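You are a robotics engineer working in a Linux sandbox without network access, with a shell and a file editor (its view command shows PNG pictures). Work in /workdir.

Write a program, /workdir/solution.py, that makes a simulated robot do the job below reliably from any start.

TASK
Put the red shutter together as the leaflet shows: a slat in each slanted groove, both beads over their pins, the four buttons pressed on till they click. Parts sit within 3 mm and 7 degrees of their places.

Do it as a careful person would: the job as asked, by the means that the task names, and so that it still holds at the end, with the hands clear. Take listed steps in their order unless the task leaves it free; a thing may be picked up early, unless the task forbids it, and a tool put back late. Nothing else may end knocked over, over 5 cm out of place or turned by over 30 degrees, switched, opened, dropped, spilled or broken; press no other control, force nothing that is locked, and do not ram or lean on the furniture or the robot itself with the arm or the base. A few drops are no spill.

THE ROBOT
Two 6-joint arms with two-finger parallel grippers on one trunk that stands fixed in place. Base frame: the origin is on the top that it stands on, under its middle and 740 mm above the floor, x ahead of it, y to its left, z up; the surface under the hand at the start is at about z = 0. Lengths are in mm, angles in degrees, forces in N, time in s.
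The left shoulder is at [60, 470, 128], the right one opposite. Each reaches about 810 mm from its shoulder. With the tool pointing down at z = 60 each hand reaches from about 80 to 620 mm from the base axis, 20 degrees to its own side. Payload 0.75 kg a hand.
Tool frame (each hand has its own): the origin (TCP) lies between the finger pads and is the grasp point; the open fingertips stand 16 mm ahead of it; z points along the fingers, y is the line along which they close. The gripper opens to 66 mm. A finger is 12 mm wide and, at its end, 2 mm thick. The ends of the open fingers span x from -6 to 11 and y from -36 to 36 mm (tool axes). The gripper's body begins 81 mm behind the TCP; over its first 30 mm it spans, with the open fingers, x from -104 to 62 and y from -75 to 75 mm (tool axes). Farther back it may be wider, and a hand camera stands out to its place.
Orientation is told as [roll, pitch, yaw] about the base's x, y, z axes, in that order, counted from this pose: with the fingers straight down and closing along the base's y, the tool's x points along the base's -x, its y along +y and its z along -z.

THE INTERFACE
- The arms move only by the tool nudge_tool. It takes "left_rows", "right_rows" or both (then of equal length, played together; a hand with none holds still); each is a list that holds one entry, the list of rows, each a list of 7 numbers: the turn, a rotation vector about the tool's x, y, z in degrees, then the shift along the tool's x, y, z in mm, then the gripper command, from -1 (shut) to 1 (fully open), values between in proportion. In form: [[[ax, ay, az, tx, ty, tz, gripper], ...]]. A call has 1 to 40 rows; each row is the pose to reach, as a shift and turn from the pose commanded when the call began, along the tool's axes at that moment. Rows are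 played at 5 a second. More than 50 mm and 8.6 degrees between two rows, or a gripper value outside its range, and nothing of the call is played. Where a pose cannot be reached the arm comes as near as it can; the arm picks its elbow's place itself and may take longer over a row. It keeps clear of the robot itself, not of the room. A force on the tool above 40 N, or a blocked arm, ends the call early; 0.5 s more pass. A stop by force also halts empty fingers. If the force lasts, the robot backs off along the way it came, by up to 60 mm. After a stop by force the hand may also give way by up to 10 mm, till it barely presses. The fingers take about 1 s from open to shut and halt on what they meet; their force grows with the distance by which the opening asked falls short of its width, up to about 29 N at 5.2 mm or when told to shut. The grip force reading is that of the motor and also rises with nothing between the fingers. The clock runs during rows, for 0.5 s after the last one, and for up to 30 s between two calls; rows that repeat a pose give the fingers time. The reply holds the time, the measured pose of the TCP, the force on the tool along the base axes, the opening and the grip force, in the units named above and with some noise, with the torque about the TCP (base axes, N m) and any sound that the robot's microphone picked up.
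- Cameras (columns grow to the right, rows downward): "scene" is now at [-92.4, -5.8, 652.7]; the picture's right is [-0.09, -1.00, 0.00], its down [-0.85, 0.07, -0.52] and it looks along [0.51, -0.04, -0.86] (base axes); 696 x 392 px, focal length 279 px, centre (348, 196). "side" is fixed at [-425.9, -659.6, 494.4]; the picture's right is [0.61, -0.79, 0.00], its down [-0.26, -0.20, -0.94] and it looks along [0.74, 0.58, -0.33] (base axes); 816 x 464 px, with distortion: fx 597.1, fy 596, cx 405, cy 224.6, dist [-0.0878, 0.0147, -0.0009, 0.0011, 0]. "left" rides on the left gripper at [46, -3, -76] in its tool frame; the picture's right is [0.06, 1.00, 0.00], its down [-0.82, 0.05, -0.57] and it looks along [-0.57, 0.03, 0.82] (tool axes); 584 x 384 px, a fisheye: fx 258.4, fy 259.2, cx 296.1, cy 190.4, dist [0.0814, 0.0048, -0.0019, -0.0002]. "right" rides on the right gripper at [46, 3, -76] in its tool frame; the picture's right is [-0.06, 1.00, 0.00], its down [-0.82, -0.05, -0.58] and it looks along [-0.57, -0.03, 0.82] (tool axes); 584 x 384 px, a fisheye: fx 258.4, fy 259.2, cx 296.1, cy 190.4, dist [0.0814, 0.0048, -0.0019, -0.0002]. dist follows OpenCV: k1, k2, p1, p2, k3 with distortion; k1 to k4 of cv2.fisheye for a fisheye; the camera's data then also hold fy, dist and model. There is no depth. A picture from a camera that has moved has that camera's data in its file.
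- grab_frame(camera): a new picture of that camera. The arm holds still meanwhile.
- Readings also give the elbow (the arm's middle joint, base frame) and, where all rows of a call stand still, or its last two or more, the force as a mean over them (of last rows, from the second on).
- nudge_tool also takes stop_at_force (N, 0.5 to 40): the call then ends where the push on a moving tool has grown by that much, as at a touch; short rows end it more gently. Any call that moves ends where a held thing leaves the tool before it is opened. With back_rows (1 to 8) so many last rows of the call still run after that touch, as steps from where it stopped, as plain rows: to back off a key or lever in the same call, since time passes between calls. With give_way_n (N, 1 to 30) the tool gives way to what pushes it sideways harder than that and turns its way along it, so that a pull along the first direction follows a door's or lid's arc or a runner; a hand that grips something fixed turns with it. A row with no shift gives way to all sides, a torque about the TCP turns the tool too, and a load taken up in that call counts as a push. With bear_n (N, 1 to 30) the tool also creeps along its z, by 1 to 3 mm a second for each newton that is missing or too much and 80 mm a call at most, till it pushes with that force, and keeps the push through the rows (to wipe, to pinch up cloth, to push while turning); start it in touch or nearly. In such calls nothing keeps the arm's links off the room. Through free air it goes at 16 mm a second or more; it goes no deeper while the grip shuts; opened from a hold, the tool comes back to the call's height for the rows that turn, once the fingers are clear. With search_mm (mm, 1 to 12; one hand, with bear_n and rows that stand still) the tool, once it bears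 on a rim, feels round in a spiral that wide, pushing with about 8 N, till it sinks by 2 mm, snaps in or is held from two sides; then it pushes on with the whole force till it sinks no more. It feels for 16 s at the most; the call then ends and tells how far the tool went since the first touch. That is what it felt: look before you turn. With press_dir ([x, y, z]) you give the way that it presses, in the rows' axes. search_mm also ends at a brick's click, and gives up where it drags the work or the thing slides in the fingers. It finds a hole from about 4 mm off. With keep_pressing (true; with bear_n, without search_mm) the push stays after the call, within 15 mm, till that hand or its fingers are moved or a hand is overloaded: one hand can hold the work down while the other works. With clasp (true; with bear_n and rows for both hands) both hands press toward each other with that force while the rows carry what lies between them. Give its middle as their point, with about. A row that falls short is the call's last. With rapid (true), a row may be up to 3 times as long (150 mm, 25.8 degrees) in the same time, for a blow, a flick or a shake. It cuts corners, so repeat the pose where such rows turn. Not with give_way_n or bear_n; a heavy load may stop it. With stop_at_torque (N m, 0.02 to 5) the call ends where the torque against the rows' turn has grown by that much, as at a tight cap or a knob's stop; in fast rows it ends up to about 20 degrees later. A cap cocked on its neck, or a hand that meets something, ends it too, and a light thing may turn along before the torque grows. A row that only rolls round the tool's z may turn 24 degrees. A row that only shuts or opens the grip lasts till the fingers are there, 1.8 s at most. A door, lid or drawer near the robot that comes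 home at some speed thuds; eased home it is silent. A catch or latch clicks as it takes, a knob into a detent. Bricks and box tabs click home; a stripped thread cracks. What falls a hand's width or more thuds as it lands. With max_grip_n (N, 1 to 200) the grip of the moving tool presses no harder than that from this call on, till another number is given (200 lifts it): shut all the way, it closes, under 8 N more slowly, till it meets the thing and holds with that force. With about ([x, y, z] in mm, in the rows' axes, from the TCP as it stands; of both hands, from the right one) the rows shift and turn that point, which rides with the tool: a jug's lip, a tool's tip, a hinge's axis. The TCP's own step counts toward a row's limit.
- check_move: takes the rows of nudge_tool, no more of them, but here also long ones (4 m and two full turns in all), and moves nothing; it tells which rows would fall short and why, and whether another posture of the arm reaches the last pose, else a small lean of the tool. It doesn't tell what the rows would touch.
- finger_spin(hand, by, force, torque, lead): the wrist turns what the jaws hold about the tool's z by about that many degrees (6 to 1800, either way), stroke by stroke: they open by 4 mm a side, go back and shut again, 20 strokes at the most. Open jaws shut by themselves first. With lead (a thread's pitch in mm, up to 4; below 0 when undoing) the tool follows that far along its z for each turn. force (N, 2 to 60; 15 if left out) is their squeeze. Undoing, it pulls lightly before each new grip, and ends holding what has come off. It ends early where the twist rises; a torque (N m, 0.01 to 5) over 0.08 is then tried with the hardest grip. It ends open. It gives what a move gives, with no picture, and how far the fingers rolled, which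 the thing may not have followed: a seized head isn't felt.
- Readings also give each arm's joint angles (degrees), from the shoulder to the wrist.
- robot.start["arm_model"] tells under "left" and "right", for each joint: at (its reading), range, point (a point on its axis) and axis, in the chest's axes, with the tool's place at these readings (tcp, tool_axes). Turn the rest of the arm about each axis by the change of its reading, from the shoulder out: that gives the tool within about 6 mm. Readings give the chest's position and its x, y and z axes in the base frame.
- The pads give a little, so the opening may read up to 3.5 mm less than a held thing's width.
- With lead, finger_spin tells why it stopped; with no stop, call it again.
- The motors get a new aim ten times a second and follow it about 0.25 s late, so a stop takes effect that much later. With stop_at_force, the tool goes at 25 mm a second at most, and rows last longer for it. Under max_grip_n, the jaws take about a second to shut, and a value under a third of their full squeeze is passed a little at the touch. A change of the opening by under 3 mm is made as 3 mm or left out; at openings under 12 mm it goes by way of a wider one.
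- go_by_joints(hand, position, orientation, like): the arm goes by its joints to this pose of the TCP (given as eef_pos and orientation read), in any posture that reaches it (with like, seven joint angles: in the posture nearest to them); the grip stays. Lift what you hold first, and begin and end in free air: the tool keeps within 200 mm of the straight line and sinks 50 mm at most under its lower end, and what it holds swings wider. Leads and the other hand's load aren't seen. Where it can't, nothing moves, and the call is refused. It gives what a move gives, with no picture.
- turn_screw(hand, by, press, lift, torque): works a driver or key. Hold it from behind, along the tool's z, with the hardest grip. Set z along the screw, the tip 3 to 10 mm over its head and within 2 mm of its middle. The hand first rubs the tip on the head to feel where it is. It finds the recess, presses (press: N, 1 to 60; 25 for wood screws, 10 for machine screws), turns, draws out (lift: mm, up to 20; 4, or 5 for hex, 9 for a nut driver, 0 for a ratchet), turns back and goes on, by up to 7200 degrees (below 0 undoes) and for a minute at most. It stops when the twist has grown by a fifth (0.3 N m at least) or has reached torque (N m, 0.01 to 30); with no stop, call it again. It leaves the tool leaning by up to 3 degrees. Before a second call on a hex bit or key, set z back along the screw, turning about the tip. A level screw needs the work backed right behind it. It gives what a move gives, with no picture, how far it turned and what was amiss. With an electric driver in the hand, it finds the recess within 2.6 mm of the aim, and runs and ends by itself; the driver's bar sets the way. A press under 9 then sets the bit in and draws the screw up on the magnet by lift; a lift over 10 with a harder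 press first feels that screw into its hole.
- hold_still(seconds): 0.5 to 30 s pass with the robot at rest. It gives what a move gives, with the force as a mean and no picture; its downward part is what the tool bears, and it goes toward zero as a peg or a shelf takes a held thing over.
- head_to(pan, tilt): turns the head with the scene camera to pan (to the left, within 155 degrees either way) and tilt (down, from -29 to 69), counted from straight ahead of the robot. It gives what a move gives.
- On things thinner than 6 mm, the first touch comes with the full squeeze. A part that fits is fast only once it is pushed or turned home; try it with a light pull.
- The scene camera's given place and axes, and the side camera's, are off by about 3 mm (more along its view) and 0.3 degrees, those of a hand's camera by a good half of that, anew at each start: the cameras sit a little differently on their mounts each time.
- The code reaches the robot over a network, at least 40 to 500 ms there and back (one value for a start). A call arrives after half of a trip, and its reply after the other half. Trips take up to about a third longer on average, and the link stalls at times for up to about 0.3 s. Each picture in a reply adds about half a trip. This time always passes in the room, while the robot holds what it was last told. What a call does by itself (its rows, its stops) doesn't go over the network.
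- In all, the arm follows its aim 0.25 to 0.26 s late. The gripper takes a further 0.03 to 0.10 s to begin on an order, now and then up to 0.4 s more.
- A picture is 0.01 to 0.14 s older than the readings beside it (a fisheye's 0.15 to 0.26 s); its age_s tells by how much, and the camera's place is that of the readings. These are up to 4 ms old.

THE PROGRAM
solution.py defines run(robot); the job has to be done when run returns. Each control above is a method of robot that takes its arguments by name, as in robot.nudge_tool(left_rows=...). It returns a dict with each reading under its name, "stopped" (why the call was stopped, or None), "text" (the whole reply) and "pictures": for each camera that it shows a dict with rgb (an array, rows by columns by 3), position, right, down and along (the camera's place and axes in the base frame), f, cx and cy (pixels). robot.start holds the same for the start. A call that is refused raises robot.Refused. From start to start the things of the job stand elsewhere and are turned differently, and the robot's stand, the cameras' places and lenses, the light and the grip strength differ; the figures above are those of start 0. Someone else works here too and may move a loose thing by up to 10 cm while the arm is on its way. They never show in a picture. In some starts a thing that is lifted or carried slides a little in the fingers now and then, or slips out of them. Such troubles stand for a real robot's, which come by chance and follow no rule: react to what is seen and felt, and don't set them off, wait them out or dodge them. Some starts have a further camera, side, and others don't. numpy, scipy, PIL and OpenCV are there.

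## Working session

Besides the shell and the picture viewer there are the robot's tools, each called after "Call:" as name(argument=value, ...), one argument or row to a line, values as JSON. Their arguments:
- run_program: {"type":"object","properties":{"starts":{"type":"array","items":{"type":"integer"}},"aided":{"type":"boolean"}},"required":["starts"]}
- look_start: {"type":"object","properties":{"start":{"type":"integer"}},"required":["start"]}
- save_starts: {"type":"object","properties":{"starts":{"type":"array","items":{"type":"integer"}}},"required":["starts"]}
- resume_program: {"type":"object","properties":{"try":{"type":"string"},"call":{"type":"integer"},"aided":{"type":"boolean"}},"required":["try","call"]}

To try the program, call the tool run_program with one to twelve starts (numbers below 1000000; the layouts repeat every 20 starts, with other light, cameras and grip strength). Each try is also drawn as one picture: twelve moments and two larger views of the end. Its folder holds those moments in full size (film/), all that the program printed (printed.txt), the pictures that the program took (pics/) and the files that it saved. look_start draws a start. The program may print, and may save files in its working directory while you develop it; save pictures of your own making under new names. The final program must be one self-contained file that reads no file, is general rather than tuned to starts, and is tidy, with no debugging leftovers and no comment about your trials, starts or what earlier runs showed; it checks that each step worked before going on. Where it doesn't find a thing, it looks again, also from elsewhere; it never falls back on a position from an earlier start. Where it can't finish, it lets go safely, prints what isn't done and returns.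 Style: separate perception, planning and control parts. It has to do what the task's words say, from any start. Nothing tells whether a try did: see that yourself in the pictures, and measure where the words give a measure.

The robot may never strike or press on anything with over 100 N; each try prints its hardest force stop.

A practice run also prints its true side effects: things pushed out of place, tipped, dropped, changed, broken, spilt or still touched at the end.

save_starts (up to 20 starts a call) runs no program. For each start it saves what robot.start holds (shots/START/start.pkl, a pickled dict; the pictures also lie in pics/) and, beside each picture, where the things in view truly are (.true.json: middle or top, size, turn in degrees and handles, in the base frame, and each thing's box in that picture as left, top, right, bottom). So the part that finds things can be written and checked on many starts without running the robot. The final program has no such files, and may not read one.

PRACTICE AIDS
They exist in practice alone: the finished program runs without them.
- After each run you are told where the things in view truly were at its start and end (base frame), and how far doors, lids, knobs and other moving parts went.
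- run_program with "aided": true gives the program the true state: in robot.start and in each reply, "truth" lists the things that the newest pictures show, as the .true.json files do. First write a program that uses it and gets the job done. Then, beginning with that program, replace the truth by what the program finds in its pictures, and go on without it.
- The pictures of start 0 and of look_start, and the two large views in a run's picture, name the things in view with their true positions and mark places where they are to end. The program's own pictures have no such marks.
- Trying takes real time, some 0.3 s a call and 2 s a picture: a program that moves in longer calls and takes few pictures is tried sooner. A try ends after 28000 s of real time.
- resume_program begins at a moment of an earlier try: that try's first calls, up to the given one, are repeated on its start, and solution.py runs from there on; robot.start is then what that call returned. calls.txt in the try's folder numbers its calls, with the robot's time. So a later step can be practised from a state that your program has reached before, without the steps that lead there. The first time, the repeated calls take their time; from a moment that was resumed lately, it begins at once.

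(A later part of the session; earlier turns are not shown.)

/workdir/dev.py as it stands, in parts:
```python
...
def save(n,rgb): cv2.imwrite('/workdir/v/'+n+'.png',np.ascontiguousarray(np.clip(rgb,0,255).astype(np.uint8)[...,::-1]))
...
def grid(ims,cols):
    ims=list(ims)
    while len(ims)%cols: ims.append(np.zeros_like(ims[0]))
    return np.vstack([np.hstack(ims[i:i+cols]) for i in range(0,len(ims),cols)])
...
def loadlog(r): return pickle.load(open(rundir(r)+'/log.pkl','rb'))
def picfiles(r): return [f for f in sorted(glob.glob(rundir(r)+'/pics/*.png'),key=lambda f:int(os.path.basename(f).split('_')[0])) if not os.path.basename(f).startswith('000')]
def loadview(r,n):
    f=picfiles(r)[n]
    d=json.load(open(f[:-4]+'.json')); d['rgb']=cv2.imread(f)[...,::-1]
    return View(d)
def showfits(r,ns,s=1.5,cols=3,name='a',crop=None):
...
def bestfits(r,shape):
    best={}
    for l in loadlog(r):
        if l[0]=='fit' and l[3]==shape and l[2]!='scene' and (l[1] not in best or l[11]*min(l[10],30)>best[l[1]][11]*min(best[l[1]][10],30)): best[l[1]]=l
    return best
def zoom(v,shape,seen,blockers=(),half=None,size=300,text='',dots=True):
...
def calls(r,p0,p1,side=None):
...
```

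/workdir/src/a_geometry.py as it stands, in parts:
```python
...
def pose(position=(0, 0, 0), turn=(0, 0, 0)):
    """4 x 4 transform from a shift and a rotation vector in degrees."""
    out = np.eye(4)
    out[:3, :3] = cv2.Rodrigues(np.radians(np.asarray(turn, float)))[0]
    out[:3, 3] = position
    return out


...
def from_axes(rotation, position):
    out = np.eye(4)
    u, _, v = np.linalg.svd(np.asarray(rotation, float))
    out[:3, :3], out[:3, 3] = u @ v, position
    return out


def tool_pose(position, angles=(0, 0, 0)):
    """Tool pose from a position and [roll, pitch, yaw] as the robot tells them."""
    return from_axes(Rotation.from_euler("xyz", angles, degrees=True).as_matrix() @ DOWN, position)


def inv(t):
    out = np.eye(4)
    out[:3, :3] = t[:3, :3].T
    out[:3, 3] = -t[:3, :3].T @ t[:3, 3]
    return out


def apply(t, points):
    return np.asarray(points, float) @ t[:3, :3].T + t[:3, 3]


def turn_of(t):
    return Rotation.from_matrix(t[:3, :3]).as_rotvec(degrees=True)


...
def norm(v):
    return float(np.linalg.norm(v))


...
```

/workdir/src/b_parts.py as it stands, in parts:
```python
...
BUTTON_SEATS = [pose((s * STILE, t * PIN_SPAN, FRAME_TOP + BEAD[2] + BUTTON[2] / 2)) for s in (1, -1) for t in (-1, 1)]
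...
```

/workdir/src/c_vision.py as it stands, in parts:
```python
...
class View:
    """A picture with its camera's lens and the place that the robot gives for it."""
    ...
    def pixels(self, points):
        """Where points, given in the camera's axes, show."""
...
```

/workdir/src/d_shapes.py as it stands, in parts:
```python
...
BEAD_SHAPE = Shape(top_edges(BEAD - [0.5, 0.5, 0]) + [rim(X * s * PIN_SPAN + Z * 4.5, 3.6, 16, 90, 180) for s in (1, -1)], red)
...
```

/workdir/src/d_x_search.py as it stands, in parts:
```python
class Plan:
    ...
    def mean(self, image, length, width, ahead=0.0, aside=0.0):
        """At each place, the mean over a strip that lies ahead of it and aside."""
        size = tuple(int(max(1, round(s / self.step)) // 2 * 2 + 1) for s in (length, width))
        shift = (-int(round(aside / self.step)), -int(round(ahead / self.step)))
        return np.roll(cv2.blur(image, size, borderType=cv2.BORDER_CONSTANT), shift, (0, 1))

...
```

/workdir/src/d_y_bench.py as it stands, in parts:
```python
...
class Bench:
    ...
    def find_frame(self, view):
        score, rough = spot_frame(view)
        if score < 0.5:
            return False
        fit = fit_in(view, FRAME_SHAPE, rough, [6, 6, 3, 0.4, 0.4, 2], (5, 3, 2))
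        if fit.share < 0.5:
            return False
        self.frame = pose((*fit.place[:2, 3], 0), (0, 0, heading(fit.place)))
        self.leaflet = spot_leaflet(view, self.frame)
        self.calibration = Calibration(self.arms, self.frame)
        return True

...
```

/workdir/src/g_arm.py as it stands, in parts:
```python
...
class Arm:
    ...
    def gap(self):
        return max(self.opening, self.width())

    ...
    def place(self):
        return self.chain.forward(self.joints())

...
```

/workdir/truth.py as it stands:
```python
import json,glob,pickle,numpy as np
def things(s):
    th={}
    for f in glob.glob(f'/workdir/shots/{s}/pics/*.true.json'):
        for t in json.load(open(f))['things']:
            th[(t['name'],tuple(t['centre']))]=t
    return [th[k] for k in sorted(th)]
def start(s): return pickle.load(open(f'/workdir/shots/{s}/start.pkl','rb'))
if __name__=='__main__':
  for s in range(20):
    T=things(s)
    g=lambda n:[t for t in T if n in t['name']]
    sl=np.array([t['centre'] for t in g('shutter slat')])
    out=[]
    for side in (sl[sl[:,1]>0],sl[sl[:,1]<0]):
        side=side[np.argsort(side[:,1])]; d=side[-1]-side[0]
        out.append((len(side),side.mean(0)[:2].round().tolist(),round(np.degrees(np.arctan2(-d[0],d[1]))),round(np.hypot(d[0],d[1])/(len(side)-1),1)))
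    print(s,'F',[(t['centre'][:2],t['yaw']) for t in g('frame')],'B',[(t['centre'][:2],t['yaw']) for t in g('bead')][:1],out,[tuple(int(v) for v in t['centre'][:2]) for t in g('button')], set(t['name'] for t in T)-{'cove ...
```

```bash
cd /workdir; head -150 runs/015_start4/printed.txt | cut -c1-170
```

```text
c31 p12 look slat [ 440. -386.   24.] lacking 5
c34 p13 look slat [436. 222.  24.] lacking 0
c37 p14 look bead [247. -81.  16.] lacking 0
c39 p15 look button [160. -34.   8.] lacking 2
c41 p16 look button [ 316. -388.    8.] lacking 0
c41 p16 TAKE slat [ 442. -455.   24.] -> [   0. -108.   32.] right 0 t=105
  [46] nudge_tool stopped in row 8 (right hand): the held thing left the tool; the commanded pose is now the measured one 
Setback: a slat is not in the fingers.
c49 p18 look slat [ 442. -455.    0.] lacking 0
c49 p18 TAKE slat [ 442. -421.   24.] -> [   0. -108.   32.] right 0 t=121
   p20 held d [ 0.7  0.5  0.3  0.  -0.7 -0. ] 66/0.92 
   above [-0.4 -0.4 47.3  0.   0.2 -0.4] right
   p21 stage [ 0.2 -0.4 30.8  0.2 -0.3 -0.2] F [0.8, -0.6, 3.9] d [-0.1 -0.2  0.3  0.  -0.3  0. ] 63/0.94 
   p22 stage [ 0.6  0.3 20.7  0.2 -0.7  0.1] F [-4.7, -3.1, 0.8] d [-0.2 -0.   0.8  0.  -0.6  0. ] 58/0.88 
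   p23 seated [-0.1 -0.  -1.1  0.   0.3 -0. ] 437/0.96 66/0.98
c66 p23 TAKE slat [ 442. -387.   24.] -> [  0. -76.  32.] right 0 t=153
   p25 held d [ 0.7  0.2  0.3  0.  -0.7  0.1] 63/0.90 
   above [-0.4 -0.2 47.4  0.1  0.  -0.1] right
   p26 stage [ 0.2  0.6 32.6  0.3 -0.6 -0.2] F [-2.0, -3.0, 6.4] d [-0.  -0.1  0.2  0.  -0.5  0.1] 60/0.89 
   p27 stage [-0.2  0.1 21.8  0.1 -0.5 -0. ] F [-5.3, -5.0, 1.7] d [-0.1  0.1  0.5  0.  -0.3 -0.1] 62/0.91 
   p28 seated [ 0.3 -0.3 -1.1  0.1  0.2  0. ] 435/0.93 75/0.96
c82 p28 TAKE slat [ 424. -353.   24.] -> [  0. -43.  32.] right 0 t=183
   p31 held d [ 0.4  0.1 -0.4  0.  -0.7  0. ] 67/0.93 
   above [ 0.2  0.5 46.9  0.2 -0.1 -0.1] right
   p32 stage [ 0.4  0.  31.1  0.1 -0.2 -0.2] F [-2.5, -2.3, 2.6] d [ 0.  -0.  -0.2  0.  -0.1  0.1] 62/0.90 
   p33 stage [ 0.3  0.2 22.3  0.4 -0.6 -0.2] F [-2.6, -4.0, 2.3] d [-0.1  0.   0.  -0.  -0.6 -0.1] 62/0.93 
   p34 seated [ 0.7 -0.2 -0.8  0.1  0.4 -0. ] 416/0.96 74/0.96
c102 p34 TAKE slat [ 438. -455.   24.] -> [  0. -10.  32.] right 0 t=219
   p36 held d [ 0.3  0.   0.3  0.  -0.5  0. ] 63/0.91 
   above [ 0.3 -0.7 47.2 -0.1 -0.   0.3] right
   p37 stage [-0.5 -0.8 31.3 -0.  -0.2  0.1] F [-5.0, -4.2, 0.4] d [-0.   0.   0.2  0.  -0.3 -0. ] 60/0.89 
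   p38 stage [-0.6 -0.5 21.9  0.  -0.1 -0.1] F [-3.9, -4.6, 2.3] d [-0.   0.   0.4  0.  -0.1 -0. ] 62/0.91 
   p39 seated [ 0.  -0.2 -0.9  0.1  0.3 -0.1] 405/0.95 76/0.96
c119 p39 TAKE slat [448. 326.  24.] -> [ 0. 23. 32.] left 0 t=251
c127 p41  PASS
   p42 held d [-0.8  0.1 -0.8  0.   0.2 -0. ] 70/0.98 
   p43 offered [ 1.6 -0.5  1.2  0.  -0.1 -0.4] 80/0.95
   p44 held d [-3.7  0.   0.4 -0.1 -1.  -0.1] 65/0.88 
   above [-0.5  0.2 47.1  0.1  0.   0. ] right
   p45 stage [-0.6  0.8 31.1  0.1 -0.3  0.1] F [-4.0, -5.5, 1.8] d [-0.2  0.   0.3 -0.  -0.2  0. ] 60/0.85 
   p46 stage [-0.1  0.3 21.6  0.  -0.4 -0. ] F [-6.5, -6.1, -0.3] d [-0.1  0.   0.6 -0.  -0.3  0. ] 57/0.82 
   p47 seated [ 0.1 -0.3 -1.1  0.1  0.1 -0. ] 403/0.95 79/0.99
c147 p47 TAKE slat [451. 290.  24.] -> [ 0. 56. 32.] left 0 t=320
c153 p48  PASS
   p49 held d [-0.8  0.1 -0.7 -0.  -0.  -0. ] 66/0.84 
   p50 offered [ 2.2 -0.7  0.  -0.5 -0.6 -0.5] 79/0.95
   p51 held d [-3.6 -0.1  0.7 -0.1 -0.6 -0.1] 59/0.83 
   above [-0.5  0.9 47.3  0.  -0.2  0. ] right
   p52 stage [-0.3 -0.1 30.7 -0.1  0.3 -0.1] F [-4.8, -6.3, 0.3] d [-0.1  0.  -0.1  0.   0.1  0. ] 56/0.81 
   p53 stage [-1.2 -0.1 21.  -0.2 -0.2 -0. ] F [-4.9, -5.1, 1.2] d [-0.2  0.1  0.5 -0.  -0.3  0. ] 58/0.83 
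   p54 seated [ 0.6 -0.9  8.1 -1.3  1.7  0.1] 338/0.91 78/0.82
   push 5.0 [392.8, -36.5, 62.5] [-1.4, -3.6, 7.6]
   push 10.0 [392.8, -36.1, 62.4] [-1.0, -9.8, 14.1]
Setback: a slat had to be pushed home.
   p55 seated [ 0.1 -0.2 -0.8  0.   0.3 -0. ] 356/0.95 64/0.90
c183 p55 TAKE slat [438. 224.  24.] -> [ 0. 90. 32.] left 0 t=401
c189 p56  PASS
   p57 held d [ 4.2  0.1  2.1 -0.4  2.8  0.1] 66/0.80 
   p58 offered [ 0.3 -1.1 -2.5 -0.5 -0.5 -0.6] 78/0.90
   p59 held d [-2.6 -0.1 -1.4 -0.  -0.3 -0.1] 56/0.82 
   above [ 0.3  0.5 46.6  0.2 -0.1 -0.3] right
   p60 stage [-0.4  0.2 31.6  0.2  0.2 -0.3] F [-5.6, -6.9, 0.3] d [-0.1  0.  -0.4  0.   0.1  0. ] 56/0.81 
   p61 stage [-0.2 -0.2 21.4 -0.2 -0.1  0.1] F [-5.5, -7.3, 0.4] d [-0.2  0.   0.  -0.   0.   0.1] 53/0.81 
   p62 seated [ 0.6 -0.3 -1.3  0.1 -0.   0. ] 298/0.91 73/0.97
c210 p62 TAKE slat [431. 190.  24.] -> [  0. 122.  32.] left 0 t=470
c216 p63  PASS
   p64 held d [ 0.3  0.  -0.8 -0.  -0.1  0.1] 71/0.94 
   p65 offered [ 1.2 -1.6  0.3  0.   0.1 -0.2] 76/0.88
   p66 held d [-3.3 -0.1 -0.1 -0.  -1.1 -0. ] 66/0.89 
   above [-0.1 -0.  46.7 -0.1 -0.1 -0.1] right
   p67 stage [ 0.  -0.  31.   0.2 -0.3 -0.3] F [-4.5, -7.2, 1.1] d [-0.2  0.1  0.2  0.  -0.3 -0. ] 59/0.89 
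   p68 stage [ 0.2 -0.3 22.9  0.1 -1.7 -0.1] F [-5.9, -8.0, 0.6] d [-0.5  0.  -1.4 -0.  -1.6  0. ] 55/0.84 
   p69 seated [ 0.1 -0.1 -1.   0.   0.2  0. ] 280/0.92 74/0.94
c239 p69 TAKE slat [445. 257.  24.] -> [  0. 156.  32.] left 0 t=539
c245 p70  PASS
   p71 held d [-0.1  0.  -0.6 -0.   0.2  0.1] 73/0.99 
   p72 offered [ 2.2 -2.1  0.2  0.   0.1 -0.2] 85/0.99
   p73 held d [-1.   0.  -1.5  0.  -1.1  0. ] 61/0.91 
   above [-0.5 -0.2 46.7 -0.1  0.1  0.1] right
   p74 stage [-0.8 -0.8 30.7  0.1  0.1  0. ] F [-5.5, -8.3, 0.5] d [ 0.  -0.   0.3 -0.   0.  -0. ] 62/0.94 
   p75 stage [ 0.3 -0.5 21.2 -0.1 -0.3 -0.1] F [-7.0, -9.6, 0.2] d [-0.1 -0.   0.2 -0.  -0.2  0. ] 60/0.91 
   p76 seated [ 0.7 -0.2 -0.9  0.1 -0.1  0. ] 254/0.94 71/0.98
c269 p76 TAKE bead [199. -81.  17.] -> [86.  0. 56.] right 0 t=608
   p78 held d [ 1.2  0.9 -0.7 -0.   0.1 -0.5] 143/0.88 
   above [ 0.  -0.3 26.  -0.2 -0.   0.1] right
   p79 stage [ 0.7 -0.1 19.5  0.   0.3 -0. ] F [0.5, 1.0, 15.0] d [ 0.2 -0.2  0.2  0.   0.4  0.1] 158/0.86 
   MISS
   p80 held d [-0.1 -0.2  0.4 -0.  -0.   0.1] 158/0.90 
   above [ 0.6  0.3 23.9  0.1  0.1 -0. ] right
   p81 stage [ 1.3 -1.5 19.9 -0.3  0.2 -0.2] F [3.0, 1.7, 14.8] d [ 0.  -0.2  0.6  0.   0.4  0.1] 174/0.88 
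   MISS
   p82 held d [ 0.  -0.1  0.2 -0.   0.   0.1] 158/0.87 
   above [ 0.3  0.3 25.  -0.  -0.1 -0. ] right
   p83 stage [ 0.7 -1.2 19.9 -0.6  0.2 -0.1] F [1.3, 1.3, 15.5] d [ 0.2 -0.2  0.6  0.   0.5  0.1] 178/0.90 
   MISS
   p84 held d [-0.1 -0.1  0.2 -0.   0.   0.1] 152/0.85 
   above [-0.2  0.1 24.5  0.2  0.1 -0. ] right
   p85 stage [ 0.3 -1.5 20.3 -0.2  0.2 -0.1] F [1.2, 1.8, 15.2] d [ 0.1 -0.1  0.6  0.   0.5  0.1] 157/0.81 
   MISS
   p86 held d [-0.2 -0.1  0.3  0.   0.1  0.1] 166/0.88 
   above [ 0.4  0.1 24.9 -0.  -0.   0.1] right
   p87 stage [ 0.6  0.4 18.9 -0.2  0.2  0. ] F [1.8, 2.3, 14.2] d [ 0.2 -0.1  0.6  0.   0.4  0. ] 162/0.90 
   MISS
Setback: a bead does not go in.
   p88 held d [-0.3 -0.1  0.3 -0.   0.   0. ] 166/0.93 
   above [ 0.2 -0.2 25.8 -0.  -0.1 -0.1] right
   p89 stage [ 0.1 -0.4 19.8 -0.4  0.1 -0.3] F [-0.5, 0.5, 15.1] d [ 0.2 -0.1  0.5  0.   0.5  0.1] 148/0.81 
   MISS
   p90 held d [-0.3 -0.1  0.4 -0.  -0.   0. ] 144/0.85 
   above [ 0.3  0.  25.4  0.1 -0.2 -0. ] right
   p91 stage [-0.1 -0.9 19.9 -0.1  0.2 -0. ] F [2.6, 2.2, 15.3] d [ 0.1 -0.   0.3  0.1  0.2 -0. ] 153/0.81 
   MISS
   p92 held d [-0.  -0.   0.3  0.   0.1  0. ] 149/0.83 
   above [-0.1  0.6 25.6 -0.2  0.3  0.5] right
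   p93 stage [-0.7  0.4 13.1  0.2  3.5  0.7] F [2.1, 0.9, 15.2] d [ 1.   0.8  5.6 -0.5  3.7 -0.4] 159/0.84 
   MISS
   p94 held d [-0.1 -0.1  0.4  0.   0.1  0.1] 167/0.85 
   above [-0.1  0.1 24.1  0.1  0.  -0.1] right
   p95 stage [ 0.7 -1.9 19.7 -0.3  0.2 -0.4] F [0.3, -1.0, 13.4] d [ 0.2 -0.2  0.6  0.   0.5  0.1] 171/0.86 
   MISS
   p96 held d [-0.1 -0.1  0.2  0.   0.1  0.1] 169/0.88 
   above [ 0.3 -0.1 25.9 -0.1 -0.1  0. ] right
   p97 stage [ 0.7  0.1 19.4 -0.2  0.2 -0.1] F [0.9, -0.8, 15.0] d [ 0.1 -0.1  0.4  0.   0.4  0.1] 161/0.92 
   MISS
Setback: a bead does not go in.
   p98 held d [ 0.  -0.1  0.3  0.   0.1  0. ] 166/0.88 
   above [ 0.1 -0.5 25.1 -0.1  0.  -0.1] right
   p99 stage [ 0.7 -1.1 20.1 -0.6  0.2 -0.2] F [0.6, -0.2, 13.0] d [ 0.3 -0.1  1.   0.3  0.8  0. ] 159/0.82 
   MISS
   p100 held d [-0.3 -0.1  0.3  0.   0.1  0. ] 155/0.83 
   above [-0.5 -0.6 24.2 -0.2  0.   0.2] right
   p101 stage [-0.7 -1.  19.1 -0.2  0.1  0. ] F [0.1, -0.6, 9.9] d [ 0.3 -0.   0.1 -0.   0.2  0. ] 161/0.85 
   MISS
   p102 held d [-0.2 -0.   0.2 -0.   0.   0. ] 167/0.90 
   above [ 0.8 -0.3 25.4 -0.1 -0.2 -0. ] right
   p103 stage [ 0.8 -0.7 20.1 -0.3  0.1 -0. ] F [-0.2, -0.9, 14.2] d [ 0.4 -0.1  0.7  0.   0.5  0.1] 166/0.89 
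   MISS
   p104 held d [-0.1 -0.   0.2  0.   0.1  0. ] 159/0.88 
   above [-0.  -0.3 25.2 -0.1 -0.2 -0.1] right
   p105 stage [ 0.4 -1.3 19.9 -0.5  0.1 -0.2] F [0.8, -0.2, 14.0] d [ 0.2 -0.   0.7  0.   0.6  0. ] 162/0.83 
   MISS
   p106 held d [ 0.  -0.   0.3  0.   0.1  0. ] 169/0.83 
   above [ 0.1 -0.3 25.9  0.1 -0.  -0.1] right
   p107 stage [ 1.  -0.8 20.1 -0.1  0.1 -0.2] F [-0.3, -1.8, 15.6] d [ 0.2 -0.   0.7 -0.1  0.6  0.1] 146/0.81 
   MISS
Setback: a bead does not go in.
   p108 held d [-0.1 -0.   0.3 -0.2  0.1  0. ] 155/0.82 
   above [ 0.3 -0.1 25.2 -0.  -0.1  0. ] right
   p109 stage [ 0.9 -1.9 19.7 -0.4  0.1  0. ] F [3.2, 1.5, 13.2] d [0.4 0.  0.8 0.  0.6 0. ] 166/0.82 
   MISS
```

View /workdir/runs/015_start8/film.png

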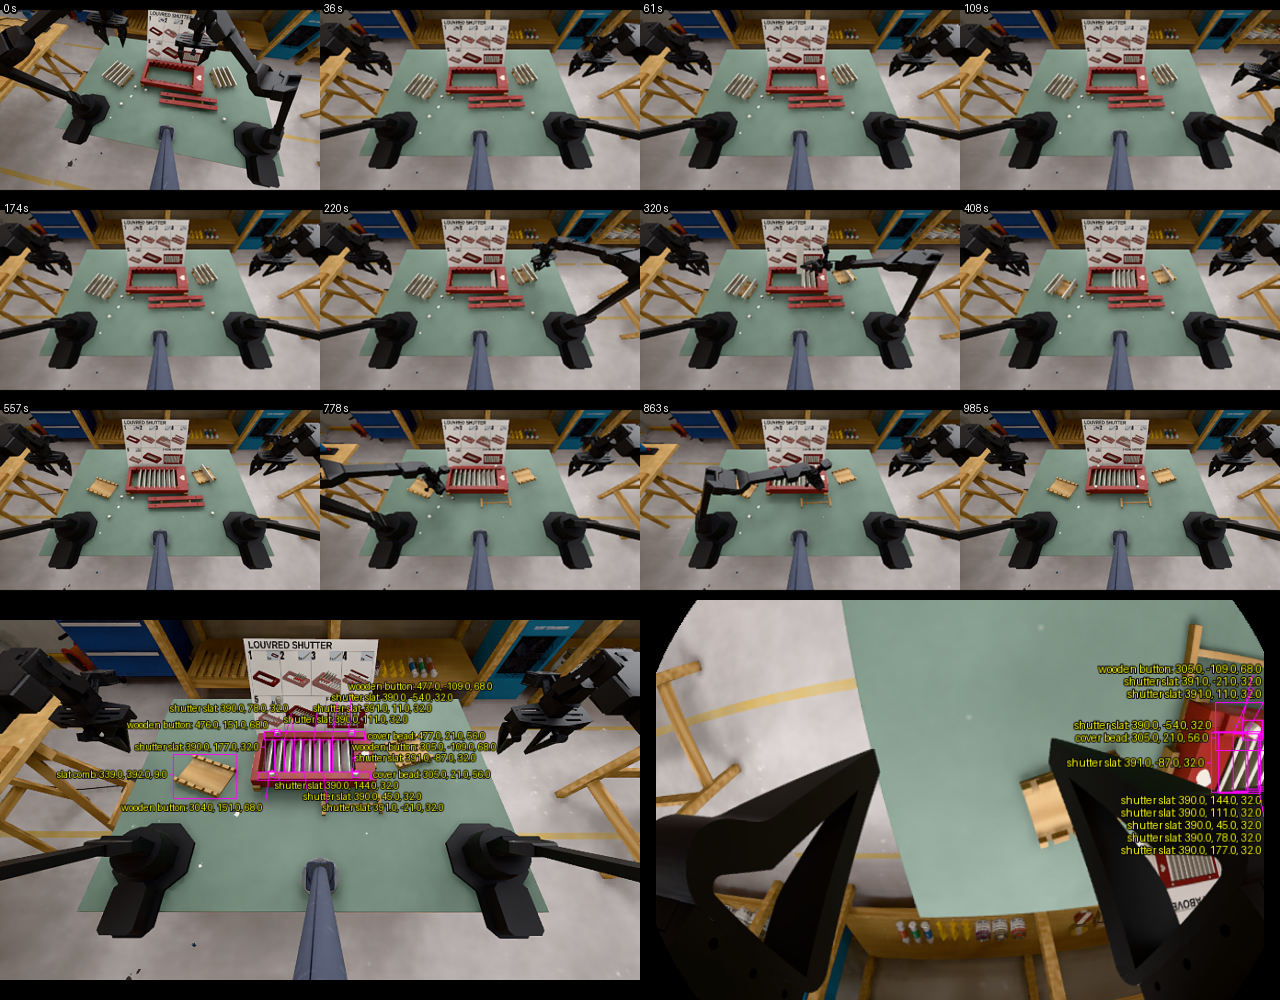

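```bash
cd /workdir; python3 -c "
from dev import *
r='015_start4'
B=bestfits(r,'BEAD_SHAPE')
ims=[]
for n in (78,79,81,83,85,87,89,91,93,95,101,103):
    v=loadview(r,n); seen=B[n][9]
    ims.append(zoom(v,BEAD_SHAPE,seen@pose((-130,0,4.5)),half=22,size=300,text=str(n),dots=False))
save('a',grid(ims,4))
showfits(r,[78,79],1.1,2,'b')
"
```

```text
(no output)
```

View /workdir/v/a.png

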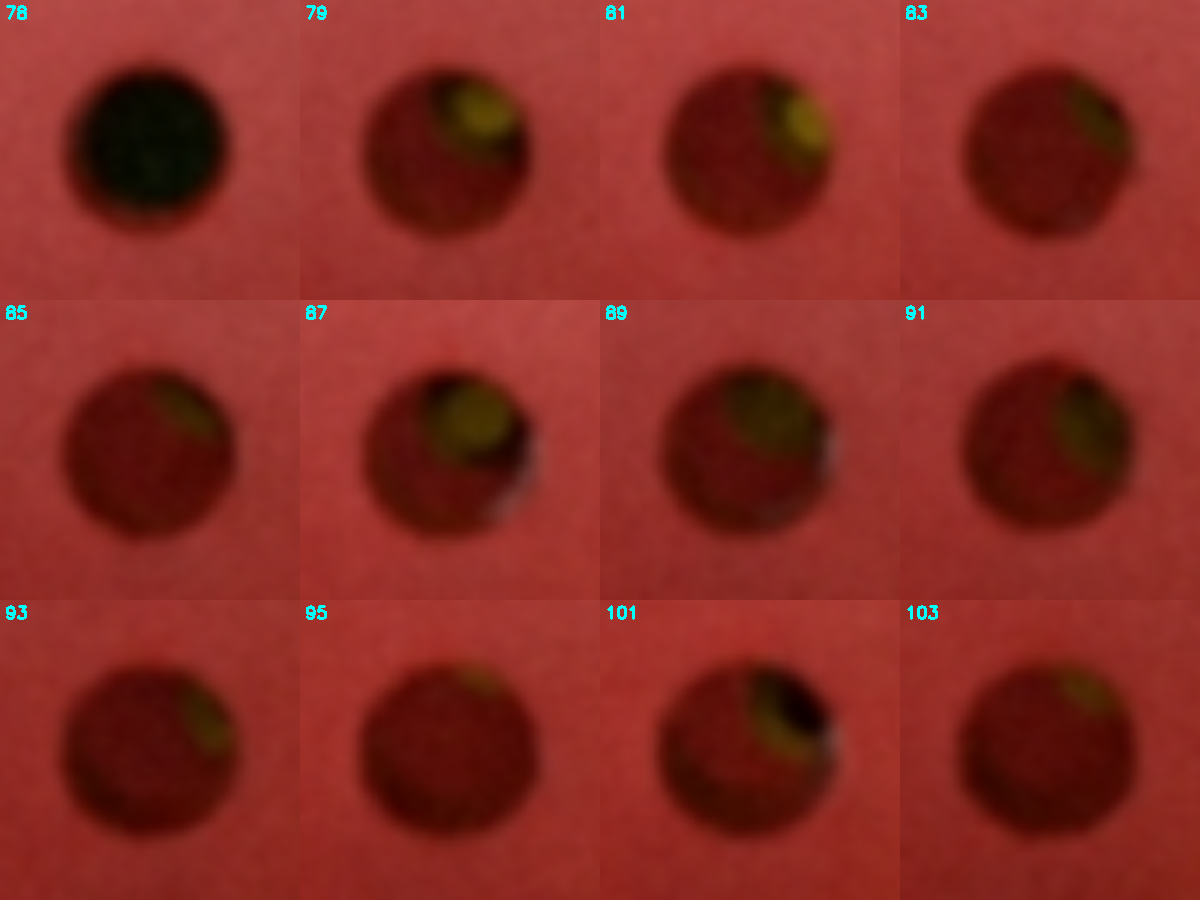

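View /workdir/v/b.png

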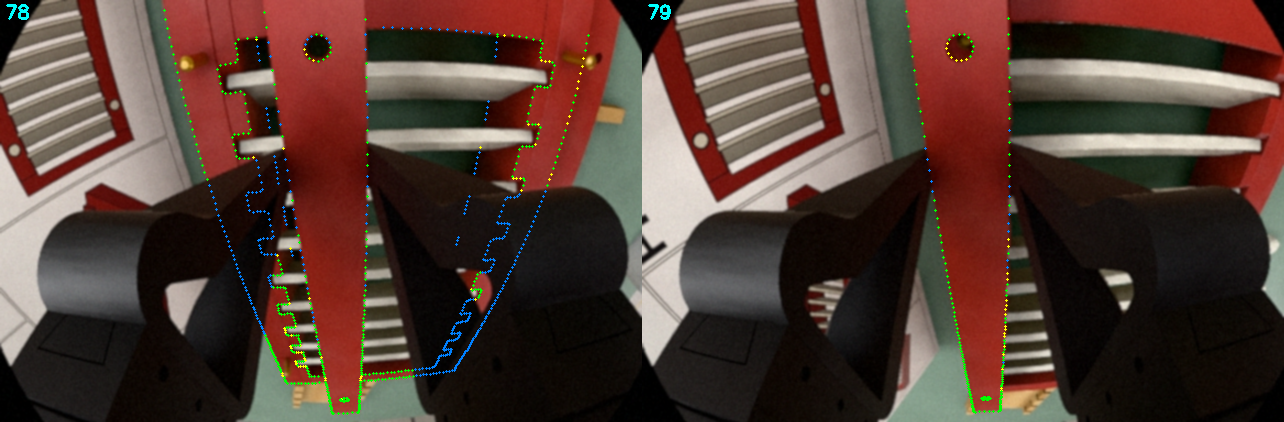

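```bash
cd /workdir; cat > t15.py <<'EOF'
from dev import *
r=sys.argv[1]
F=bestfits(r,'FRAME_SHAPE')
ims=[]
for n in [int(a) for a in sys.argv[2:]]:
    v=loadview(r,n); seen=F[n][9]
    pins=sorted([np.r_[s[:2,3],70] for s in BUTTON_SEATS],key=lambda p:norm(apply(seen,p)))[:2]
    for p in pins:
        c=v.pixels(apply(seen,p-Z*9)); half=max(20,int(258*16/norm(apply(seen,p)))); size=300; s=size/(2*half)
        M=np.array([[s,0,size/2-s*c[0]],[0,s,size/2-s*c[1]]]); im=cv2.warpAffine(v.rgb,M,(size,size),flags=cv2.INTER_CUBIC).clip(0,255).astype(np.uint8)
        for z,rad in ((51,3),(67,3),(70,0.1)):
            for a in np.arange(16)*np.pi/8:
                q=v.pixels(apply(seen,[p[0]+rad*np.cos(a),p[1]+rad*np.sin(a),z])); cv2.circle(im,tuple(np.round(M@np.r_[q,1]).astype(int)),1,(0,255,255),-1)
        cv2.putText(im,'%d %s'%(n,p[:2]),(5,18),0,.5,(0,255,255),1); ims.append(im)
save('a',grid(ims,4))
EOF
python3 t15.py 015_start4 78 80 23 20 76 73 2 8
```

```text
(no output)
```

View /workdir/v/a.png

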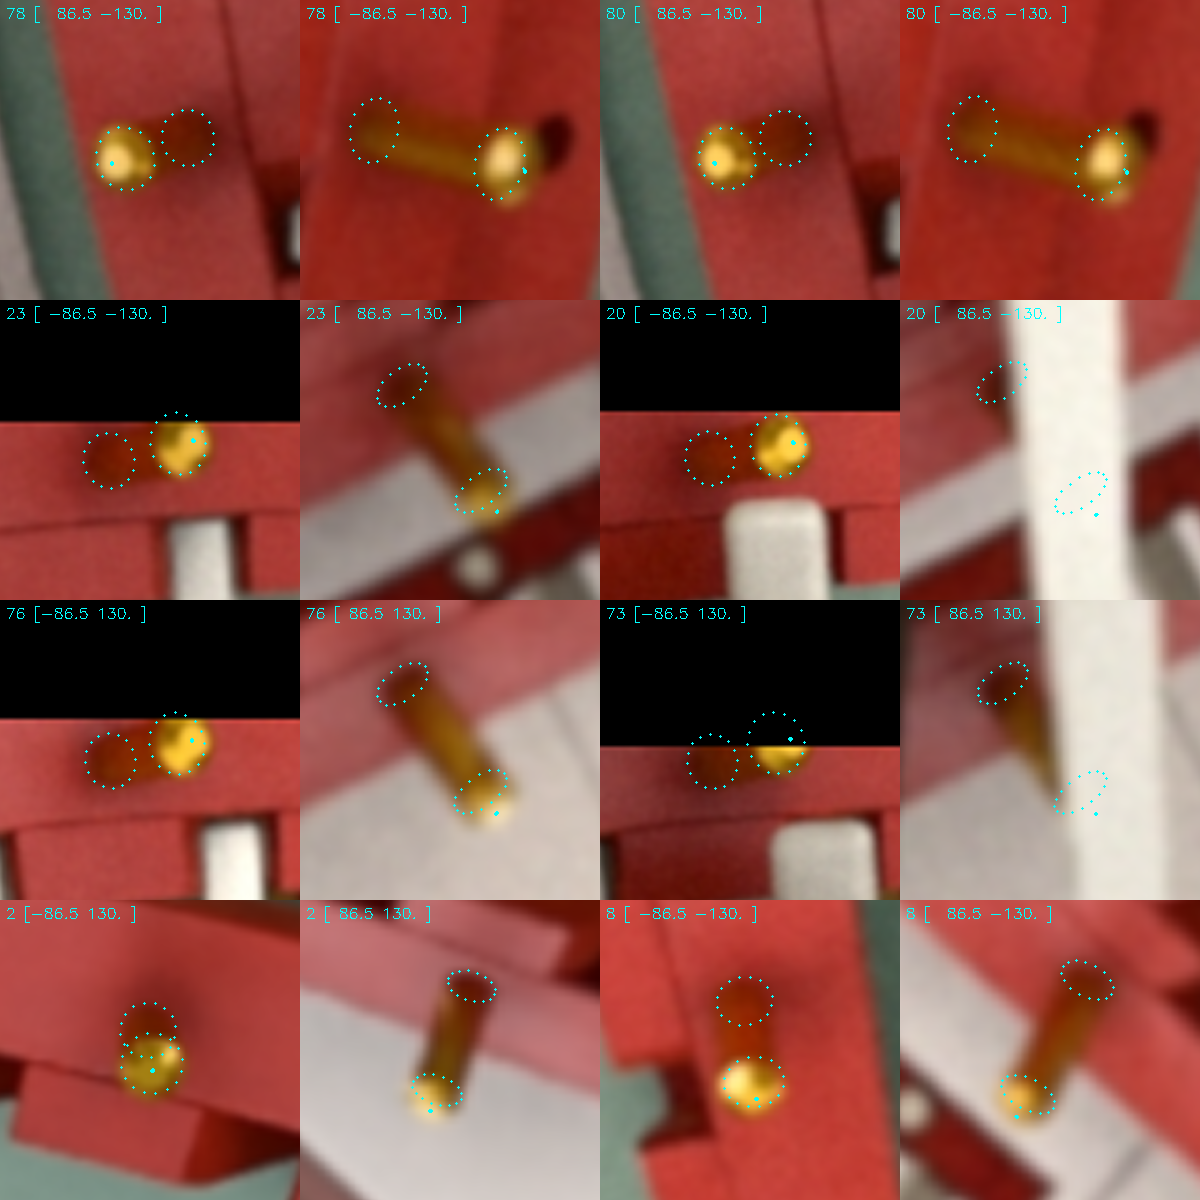

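```bash
cd /workdir; cat > t16.py <<'EOF'
from dev import *
r=sys.argv[1]
F=bestfits(r,'FRAME_SHAPE'); B=bestfits(r,'BEAD_SHAPE')
ims=[]
for n in [int(a) for a in sys.argv[2:]]:
    m=max(k for k in F if k<n)
    v=loadview(r,n); frame=B[m][12]@F[m][9]; seen=inv(B[n][12])@frame
    p=sorted([np.r_[s[:2,3],68] for s in BUTTON_SEATS],key=lambda p:norm(apply(seen,p)))[0]
    c=v.pixels(apply(B[n][9],(-130,0,4.5))); half=20; size=300; s=size/(2*half)
    M=np.array([[s,0,size/2-s*c[0]],[0,s,size/2-s*c[1]]]); im=(cv2.warpAffine(v.rgb,M,(size,size),flags=cv2.INTER_CUBIC)*1.5).clip(0,255).astype(np.uint8)
    for a in np.arange(24)*np.pi/12:
        d=np.array([np.cos(a),np.sin(a),0])
        for T,P,col in ((seen,p+3*d,(0,255,255)),(B[n][9],np.array([-130,0,4.5])+3.6*d,(0,255,0)),(B[n][9],np.array([-130,0,-4.5])+3.6*d,(0,0,255))):
            q=v.pixels(apply(T,P)); cv2.circle(im,tuple(np.round(M@np.r_[q,1]).astype(int)),1,col,-1)
    cv2.putText(im,'%d %s'%(n,apply(inv(B[n][9])@seen,p)+[130,0,0]),(5,18),0,.5,(0,255,255),1); ims.append(im)
save('a',grid(ims,4))
EOF
python3 t16.py 015_start4 79 81 83 85 87 89 91 93; grep -n -A12 "TAKE bead" runs/015_start8/printed.txt runs/015_start9/printed.txt | cut -c1-190
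```

```text
runs/015_start8/printed.txt:87:c272 p81 TAKE bead [200. -99.  17.] -> [86.  0. 56.] left 0 t=642
runs/015_start8/printed.txt-88-   p83 held d [ 0.2 -0.8 -1.1  0.   0.3  0.4] 160/0.85 
runs/015_start8/printed.txt-89-   above [-0.2  0.1 24.4  0.1  0.   0.1] left
runs/015_start8/printed.txt-90-   p84 stage [ 0.7 -0.7 11.7  0.1  0.1  0. ] F [1.9, -1.8, 3.3] d [-0.4  0.1  0.2 -0.   0.1 -0. ] 135/0.82 
runs/015_start8/printed.txt-91-   p85 stage [ 1.6 -1.4  0.7 -0.2  0.4  0. ] F [-5.6, 4.8, 4.2] d [-1.7  0.1  0.4 -0.   0.2 -0. ] 143/0.72 
runs/015_start8/printed.txt:92:c288 p85 TAKE bead [249. -97.  17.] -> [-86.   0.  56.] left 0 t=677
runs/015_start8/printed.txt-93-   p87 held d [-0.4 -0.3 -1.1 -0.   0.1  0.2] 170/0.90 
runs/015_start8/printed.txt-94-   above [-0.1  0.2 25.8  0.   0.1  0.1] left
runs/015_start8/printed.txt-95-   p88 stage [-0.5 -0.1 13.4 -0.1  0.1  0. ] F [1.3, -1.4, 3.1] d [ 0.3  0.1  0.1  0.   0.  -0. ] 177/0.91 
runs/015_start8/printed.txt-96-   p89 stage [-0.3  0.5  2.5  0.4  0.4 -0. ] F [0.9, -1.0, 3.8] d [ 0.4  0.1 -1.1 -0.5  0.3  0. ] 159/0.78 
runs/015_start8/printed.txt-97-c305 p89 TAKE button [ 151. -316.    8.] -> [  86. -130.   68.] right 0 t=714
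runs/015_start8/printed.txt-98-   p91 NOFRAME 56/0.76
runs/015_start8/printed.txt-99-   p91 held d [-1.7 -0.5  1.1  0.  -0.7 -0. ] 32/0.81 
runs/015_start8/printed.txt-100-   above [-0.3  0.3 15.2  0.   0.   0. ] right
runs/015_start8/printed.txt-101-   p92 stage [ 0.6  0.3  4.5  0.  -0.3 -0. ] F [2.1, 2.0, 3.2] d [-0.4 -0.   0.6 -0.  -0.2 -0. ] 33/0.83 
runs/015_start8/printed.txt-102-   p93 stage [ 0.5  0.9 -1.5  0.2 -1.2  0. ] F [5.8, 4.4, 3.6] d [-0.1  0.1  0.2 -0.1 -1.1 -0.1] 31/0.84 
runs/015_start8/printed.txt-103-   p94 seated [-0.  -0.4 -0.7 -0.  -0.   0. ] 71/0.72 27/1.00 30/0.83
runs/015_start8/printed.txt-104-   push 6.999999999999999 [477.9, -104.9, 92.6] [-4.5, -4.8, 11.5]
--
runs/015_start9/printed.txt:76:c239 p71 TAKE bead [152. -66.  16.] -> [86.  0. 56.] left 0 t=487
runs/015_start9/printed.txt-77-   p73 held d [-0.5 -0.7 -0.5 -0.   0.1  0.4] 165/0.89 
runs/015_start9/printed.txt-78-   above [-0.5  0.  25.  -0.1  0.1 -0.1] left
runs/015_start9/printed.txt-79-   p74 stage [-0.3 -1.  11.5 -0.2  0.4 -0.2] F [1.3, -1.6, 3.4] d [ 0.1  0.1  0.  -0.   0.2 -0. ] 147/0.80 
runs/015_start9/printed.txt-80-   p75 stage [ 0.1 -0.3  1.4  0.1  0.1  0.1] F [1.3, -2.3, 4.3] d [ 0.3  0.2  0.7 -0.2  0.1 -0.1] 149/0.78 
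runs/015_start9/printed.txt:81:c255 p75 TAKE bead [201. -67.  16.] -> [-86.   0.  56.] right 0 t=522
runs/015_start9/printed.txt-82-   p77 held d [-1.8 -0.2 -0.7  0.   0.3 -0.1] 155/0.93 
runs/015_start9/printed.txt-83-   above [ 0.5  0.4 25.4 -0.  -0.1  0. ] right
runs/015_start9/printed.txt-84-   p78 stage [ 0.5  0.3 13.2 -0.2 -0.  -0. ] F [-0.9, 1.1, 2.7] d [ 0.2  0.  -0.   0.   0.1  0. ] 154/0.90 
runs/015_start9/printed.txt-85-   p79 stage [0.4 0.3 4.  0.4 0.2 0. ] F [0.8, 1.2, 3.2] d [ 0.3 -0.1 -1.2 -0.5  0.4 -0.1] 140/0.74 
runs/015_start9/printed.txt-86-c272 p79 TAKE button [ 70. -92.   8.] -> [  86. -130.   68.] right 0 t=559
runs/015_start9/printed.txt-87-   p81 NOFRAME 48/0.80
runs/015_start9/printed.txt-88-   p81 held d [-2.6 -0.2  2.5 -0.2 -1.8 -0.2] 32/0.82 
runs/015_start9/printed.txt-89-   above [ 0.1 -0.5 15.5 -0.  -0.1  0.1] right
runs/015_start9/printed.txt-90-   p82 stage [ 0.7  0.5  5.4  0.1 -0.3  0.2] F [1.9, 0.6, 3.8] d [-0.1 -0.   0.1  0.  -0.1  0. ] 32/0.84 
runs/015_start9/printed.txt-91-   p83 stage [ 0.2  1.   0.6  0.2 -0.3  0.2] F [1.8, 2.7, 2.4] d [-0.1  0.   0.2  0.  -0.1  0. ] 31/0.84 
runs/015_start9/printed.txt-92-   p84 seated [-0.6  0.  -1.1  0.  -0.   0. ] 63/0.71 27/1.00 29/0.81
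runs/015_start9/printed.txt-93-   push 6.999999999999999 [428.9, -157.3, 92.2] [3.3, 3.6, 12.5]
```

View /workdir/v/a.png

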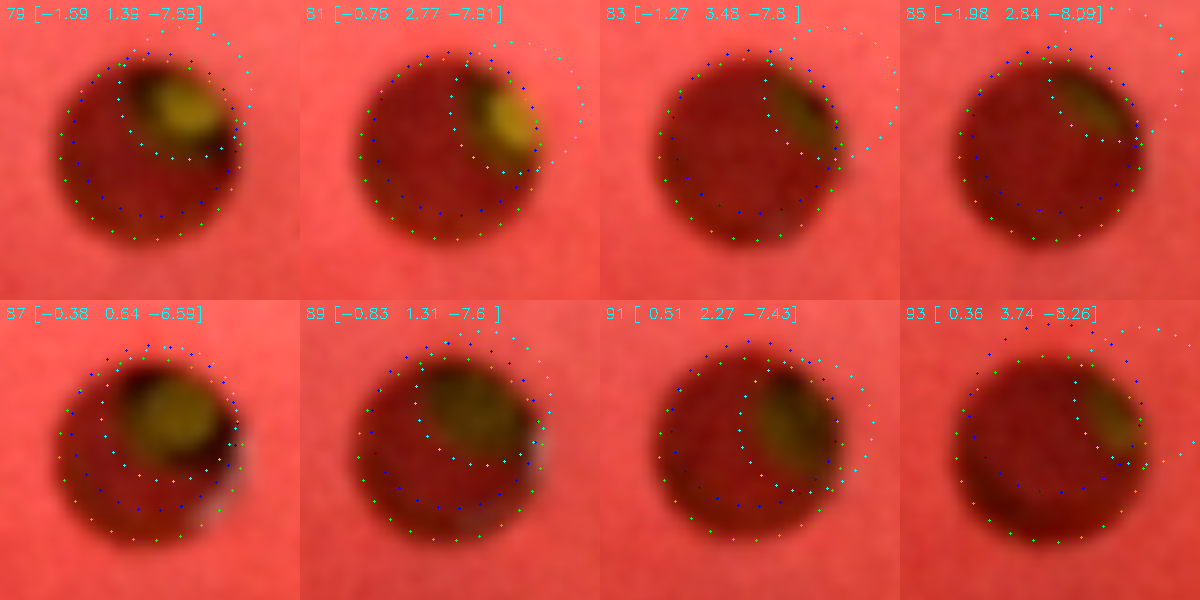

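```bash
cd /workdir; cat > t17.py <<'EOF'
from dev import *
import truth
r='015_start4'
L=loadlog(r); pic={l[1]:l[2] for l in L if l[0]=='pic'}; C={l[1]:l for l in L if l[0]=='call'}
st=truth.start(4); mount=inv(tool_pose(st['right_eef_pos'],st['right_orientation']))@View(st['pictures']['right']).place
F=bestfits(r,'FRAME_SHAPE'); B=bestfits(r,'BEAD_SHAPE')
for n in (20,21,22,78,79,80,81,83,85,87):
    rep=C[pic[n]-1][4]; t=tool_pose(rep['right_eef_pos'],rep['right_orientation']); v=loadview(r,n)
    print(n,gap(t,v.place@inv(mount)),rep['right_eef_pos'],rep['right_orientation'])
    if n in F and n in B: print('  frame',F[n][12]@F[n][9]-np.eye(4), B[n][12]-F[n][12],F[n][10],F[n][11])
EOF
python3 t17.py; python3 -c "
from dev import *
calls('015_start4',78,81)"
```

```text
20 [ 0.04  0.43 -0.63  0.06 -0.04  0.01] [355.2, -221.8, 88.6] [29.4, -0.4, -1.6]
21 [ 0.14  0.75 -0.66  0.04  0.    0.03] [357.1, -209.9, 69.7] [29.9, 0.2, -1.7]
22 [ 0.37  0.4  -0.43 -0.01  0.04  0.01] [357.3, -204.9, 62.0] [29.9, 0.2, -1.3]
78 [ 1.52  0.83  0.09  0.03 -0.06  0.02] [424.9, -166.4, 104.1] [-1.0, -0.8, 88.4]
  frame [[ -0.     0.01  -0.   389.51]
 [ -0.01  -0.    -0.   -80.42]
 [  0.     0.    -0.     1.07]
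 [  0.     0.     0.     0.  ]] [[-0.    0.   -0.    0.64]
 [-0.    0.    0.   -0.58]
 [ 0.   -0.   -0.   -0.31]
 [ 0.    0.    0.    0.  ]] 260 0.8062430323299888
79 [ 1.32  0.88 -0.1   0.02 -0.02 -0.02] [478.7, -163.8, 89.0] [-1.5, -0.9, 88.1]
80 [ 1.65  0.13 -0.17  0.04 -0.04  0.01] [428.7, -165.5, 102.0] [-1.0, -1.2, 88.0]
  frame [[ -0.     0.01  -0.   390.01]
 [ -0.01  -0.    -0.   -81.3 ]
 [  0.     0.    -0.     0.59]
 [  0.     0.     0.     0.  ]] [[-0.    0.   -0.    0.2 ]
 [-0.    0.   -0.   -0.09]
 [ 0.   -0.   -0.   -0.14]
 [ 0.    0.    0.    0.  ]] 259 0.8336772424129667
81 [ 1.62  0.42 -0.03  0.03 -0.06  0.03] [479.9, -164.6, 89.3] [-1.7, -1.3, 88.1]
83 [ 1.76  0.62  0.05 -0.05 -0.06  0.04] [480.2, -163.8, 89.1] [-2.0, -1.9, 88.3]
85 [ 1.6   0.68 -0.18  0.04 -0.09  0.03] [479.8, -163.3, 89.4] [-1.6, -2.3, 88.4]
87 [ 1.65  0.84 -0.25  0.03 -0.06 -0.02] [477.7, -165.0, 88.3] [-1.6, -2.8, 88.6]
276 pic [78] {'camera': 'right'}
277 nudge_tool right 11 633.7 [477.0, -164.9, 94.5] [-1.2, -0.7, 88.0] F [-0.5, -0.5, 3.0] w 25.9 32.7 
278 nudge_tool right 5 635.4 [479.2, -164.6, 95.3] [-1.8, -0.8, 88.1] F [-0.6, -0.3, -0.9] w 25.9 33.4 
279 nudge_tool right 5 637.2 [479.0, -164.7, 95.4] [-1.7, -0.8, 88.1] F [1.1, -0.3, -0.6] w 25.9 33.8 
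280 nudge_tool right 8 639.5 [478.7, -163.8, 89.0] [-1.5, -0.9, 88.1] F [0.5, 1.0, 15.0] w 25.9 32.9 
281 pic [79] {'camera': 'right'}
282 nudge_tool right 6 641.9 [477.9, -164.2, 102.9] [-1.2, -0.7, 88.1] F [1.2, 0.4, -5.9] w 25.9 33.2 
283 nudge_tool right 6 643.9 [428.7, -165.5, 102.0] [-1.0, -1.2, 88.0] F [9.3, 7.8, -0.9] w 25.9 33.2 
284 pic [80] {'camera': 'right'}
285 nudge_tool right 10 647.1 [477.5, -165.4, 93.2] [-1.3, -1.3, 88.4] F [1.8, 1.4, 3.1] w 25.9 32.8 
286 nudge_tool right 5 648.9 [478.5, -165.3, 92.9] [-1.3, -1.1, 88.1] F [-9.8, -7.6, -2.7] w 25.9 33.1 
287 nudge_tool right 7 651.0 [479.9, -164.6, 89.3] [-1.7, -1.3, 88.1] F [3.0, 1.7, 14.8] w 25.9 32.9 
288 pic [81] {'camera': 'right'}
```

```bash
cd /workdir; cat > t18.py <<'EOF'
from dev import *
for r in ('015_start4','015_start8','015_start9','014_start0','014_start2','014_start7'):
    L=loadlog(r); pic={l[1]:l[2] for l in L if l[0]=='pic'}; C={l[1]:l for l in L if l[0]=='call'}
    files=picfiles(r)
    for side in ('left','right'):
        A=[];b=[];R=[]
        for n in list(pic)[:130]:
            if C[pic[n]][3]['camera']!=side or C[pic[n]-1][2]=='grab_frame': continue
            rep=C[pic[n]-1][4]; t=tool_pose(rep[side+'_eef_pos'],rep[side+'_orientation'])
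            d=json.load(open(files[n][:-4]+'.json')); P=from_axes(np.array([d['right'],d['down'],d['along']]).T,d['position'])
            A.append(np.c_[t[:3,:3],np.eye(3)]); b.append(P[:3,3]-t[:3,3]); R.append(turn_of(inv(t)@P))
        if len(A)<6: continue
        A=np.vstack(A); b=np.concatenate(b); x=np.linalg.lstsq(A,b,rcond=None)[0]; e=(A@x-b).reshape(-1,3)
        print(r,side,len(e),x,'res',e.std(0),np.abs(e).max(0),'rot',np.mean(R,0),np.std(R,0))
EOF
python3 t18.py
```

```text
015_start4 left 17 [ 46.37  -2.76 -76.15  -0.22   0.21  -0.42] res [0.21 0.14 0.13] [0.6  0.27 0.32] rot [-28.1  -26.46  83.65] [0.05 0.04 0.04]
015_start4 right 111 [ 46.44   2.8  -76.07   0.54   0.95   0.41] res [0.17 0.18 0.14] [0.51 0.7  0.41] rot [-26.89 -28.56  90.2 ] [0.04 0.04 0.03]
015_start8 left 65 [ 46.42  -2.73 -76.01   0.42  -0.13  -0.35] res [0.17 0.16 0.13] [0.45 0.41 0.39] rot [-28.11 -26.43  83.67] [0.04 0.05 0.04]
015_start8 right 54 [ 46.49   2.71 -76.07   0.27  -1.43   0.59] res [0.17 0.17 0.18] [0.49 0.48 0.45] rot [-26.94 -28.54  90.22] [0.04 0.04 0.04]
015_start9 left 35 [ 46.38  -2.8  -76.01   0.35   0.17  -0.4 ] res [0.13 0.17 0.15] [0.27 0.42 0.27] rot [-28.12 -26.44  83.61] [0.04 0.04 0.04]
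015_start9 right 93 [ 46.41   2.79 -76.04   0.86  -1.13   0.6 ] res [0.15 0.16 0.14] [0.51 0.44 0.41] rot [-26.91 -28.54  90.17] [0.04 0.05 0.03]
014_start0 left 16 [ 46.33  -2.84 -76.09   0.29   0.06  -0.38] res [0.15 0.15 0.18] [0.31 0.36 0.31] rot [-28.09 -26.43  83.58] [0.04 0.03 0.03]
014_start0 right 13 [ 46.38   2.76 -76.06   0.36  -1.31   0.53] res [0.11 0.09 0.24] [0.23 0.22 0.51] rot [-26.89 -28.53  90.15] [0.04 0.04 0.03]
014_start2 left 17 [ 46.5   -2.71 -75.66   0.2   -0.3    0.12] res [0.16 0.11 0.16] [0.33 0.22 0.37] rot [-28.   -26.46  83.59] [0.05 0.08 0.04]
014_start2 right 28 [ 46.43   2.8  -75.97  -0.73  -0.77   0.48] res [0.16 0.2  0.37] [0.33 0.66 1.66] rot [-26.87 -28.47  90.2 ] [0.08 0.06 0.05]
014_start7 left 15 [ 46.4   -2.82 -75.87  -0.14  -0.39  -0.18] res [0.19 0.17 0.19] [0.42 0.31 0.41] rot [-28.14 -26.45  83.63] [0.05 0.04 0.04]
014_start7 right 32 [ 46.38   2.84 -76.25  -1.44  -0.17   0.37] res [0.15 0.19 0.14] [0.32 0.49 0.32] rot [-26.93 -28.56  90.19] [0.05 0.06 0.03]
```

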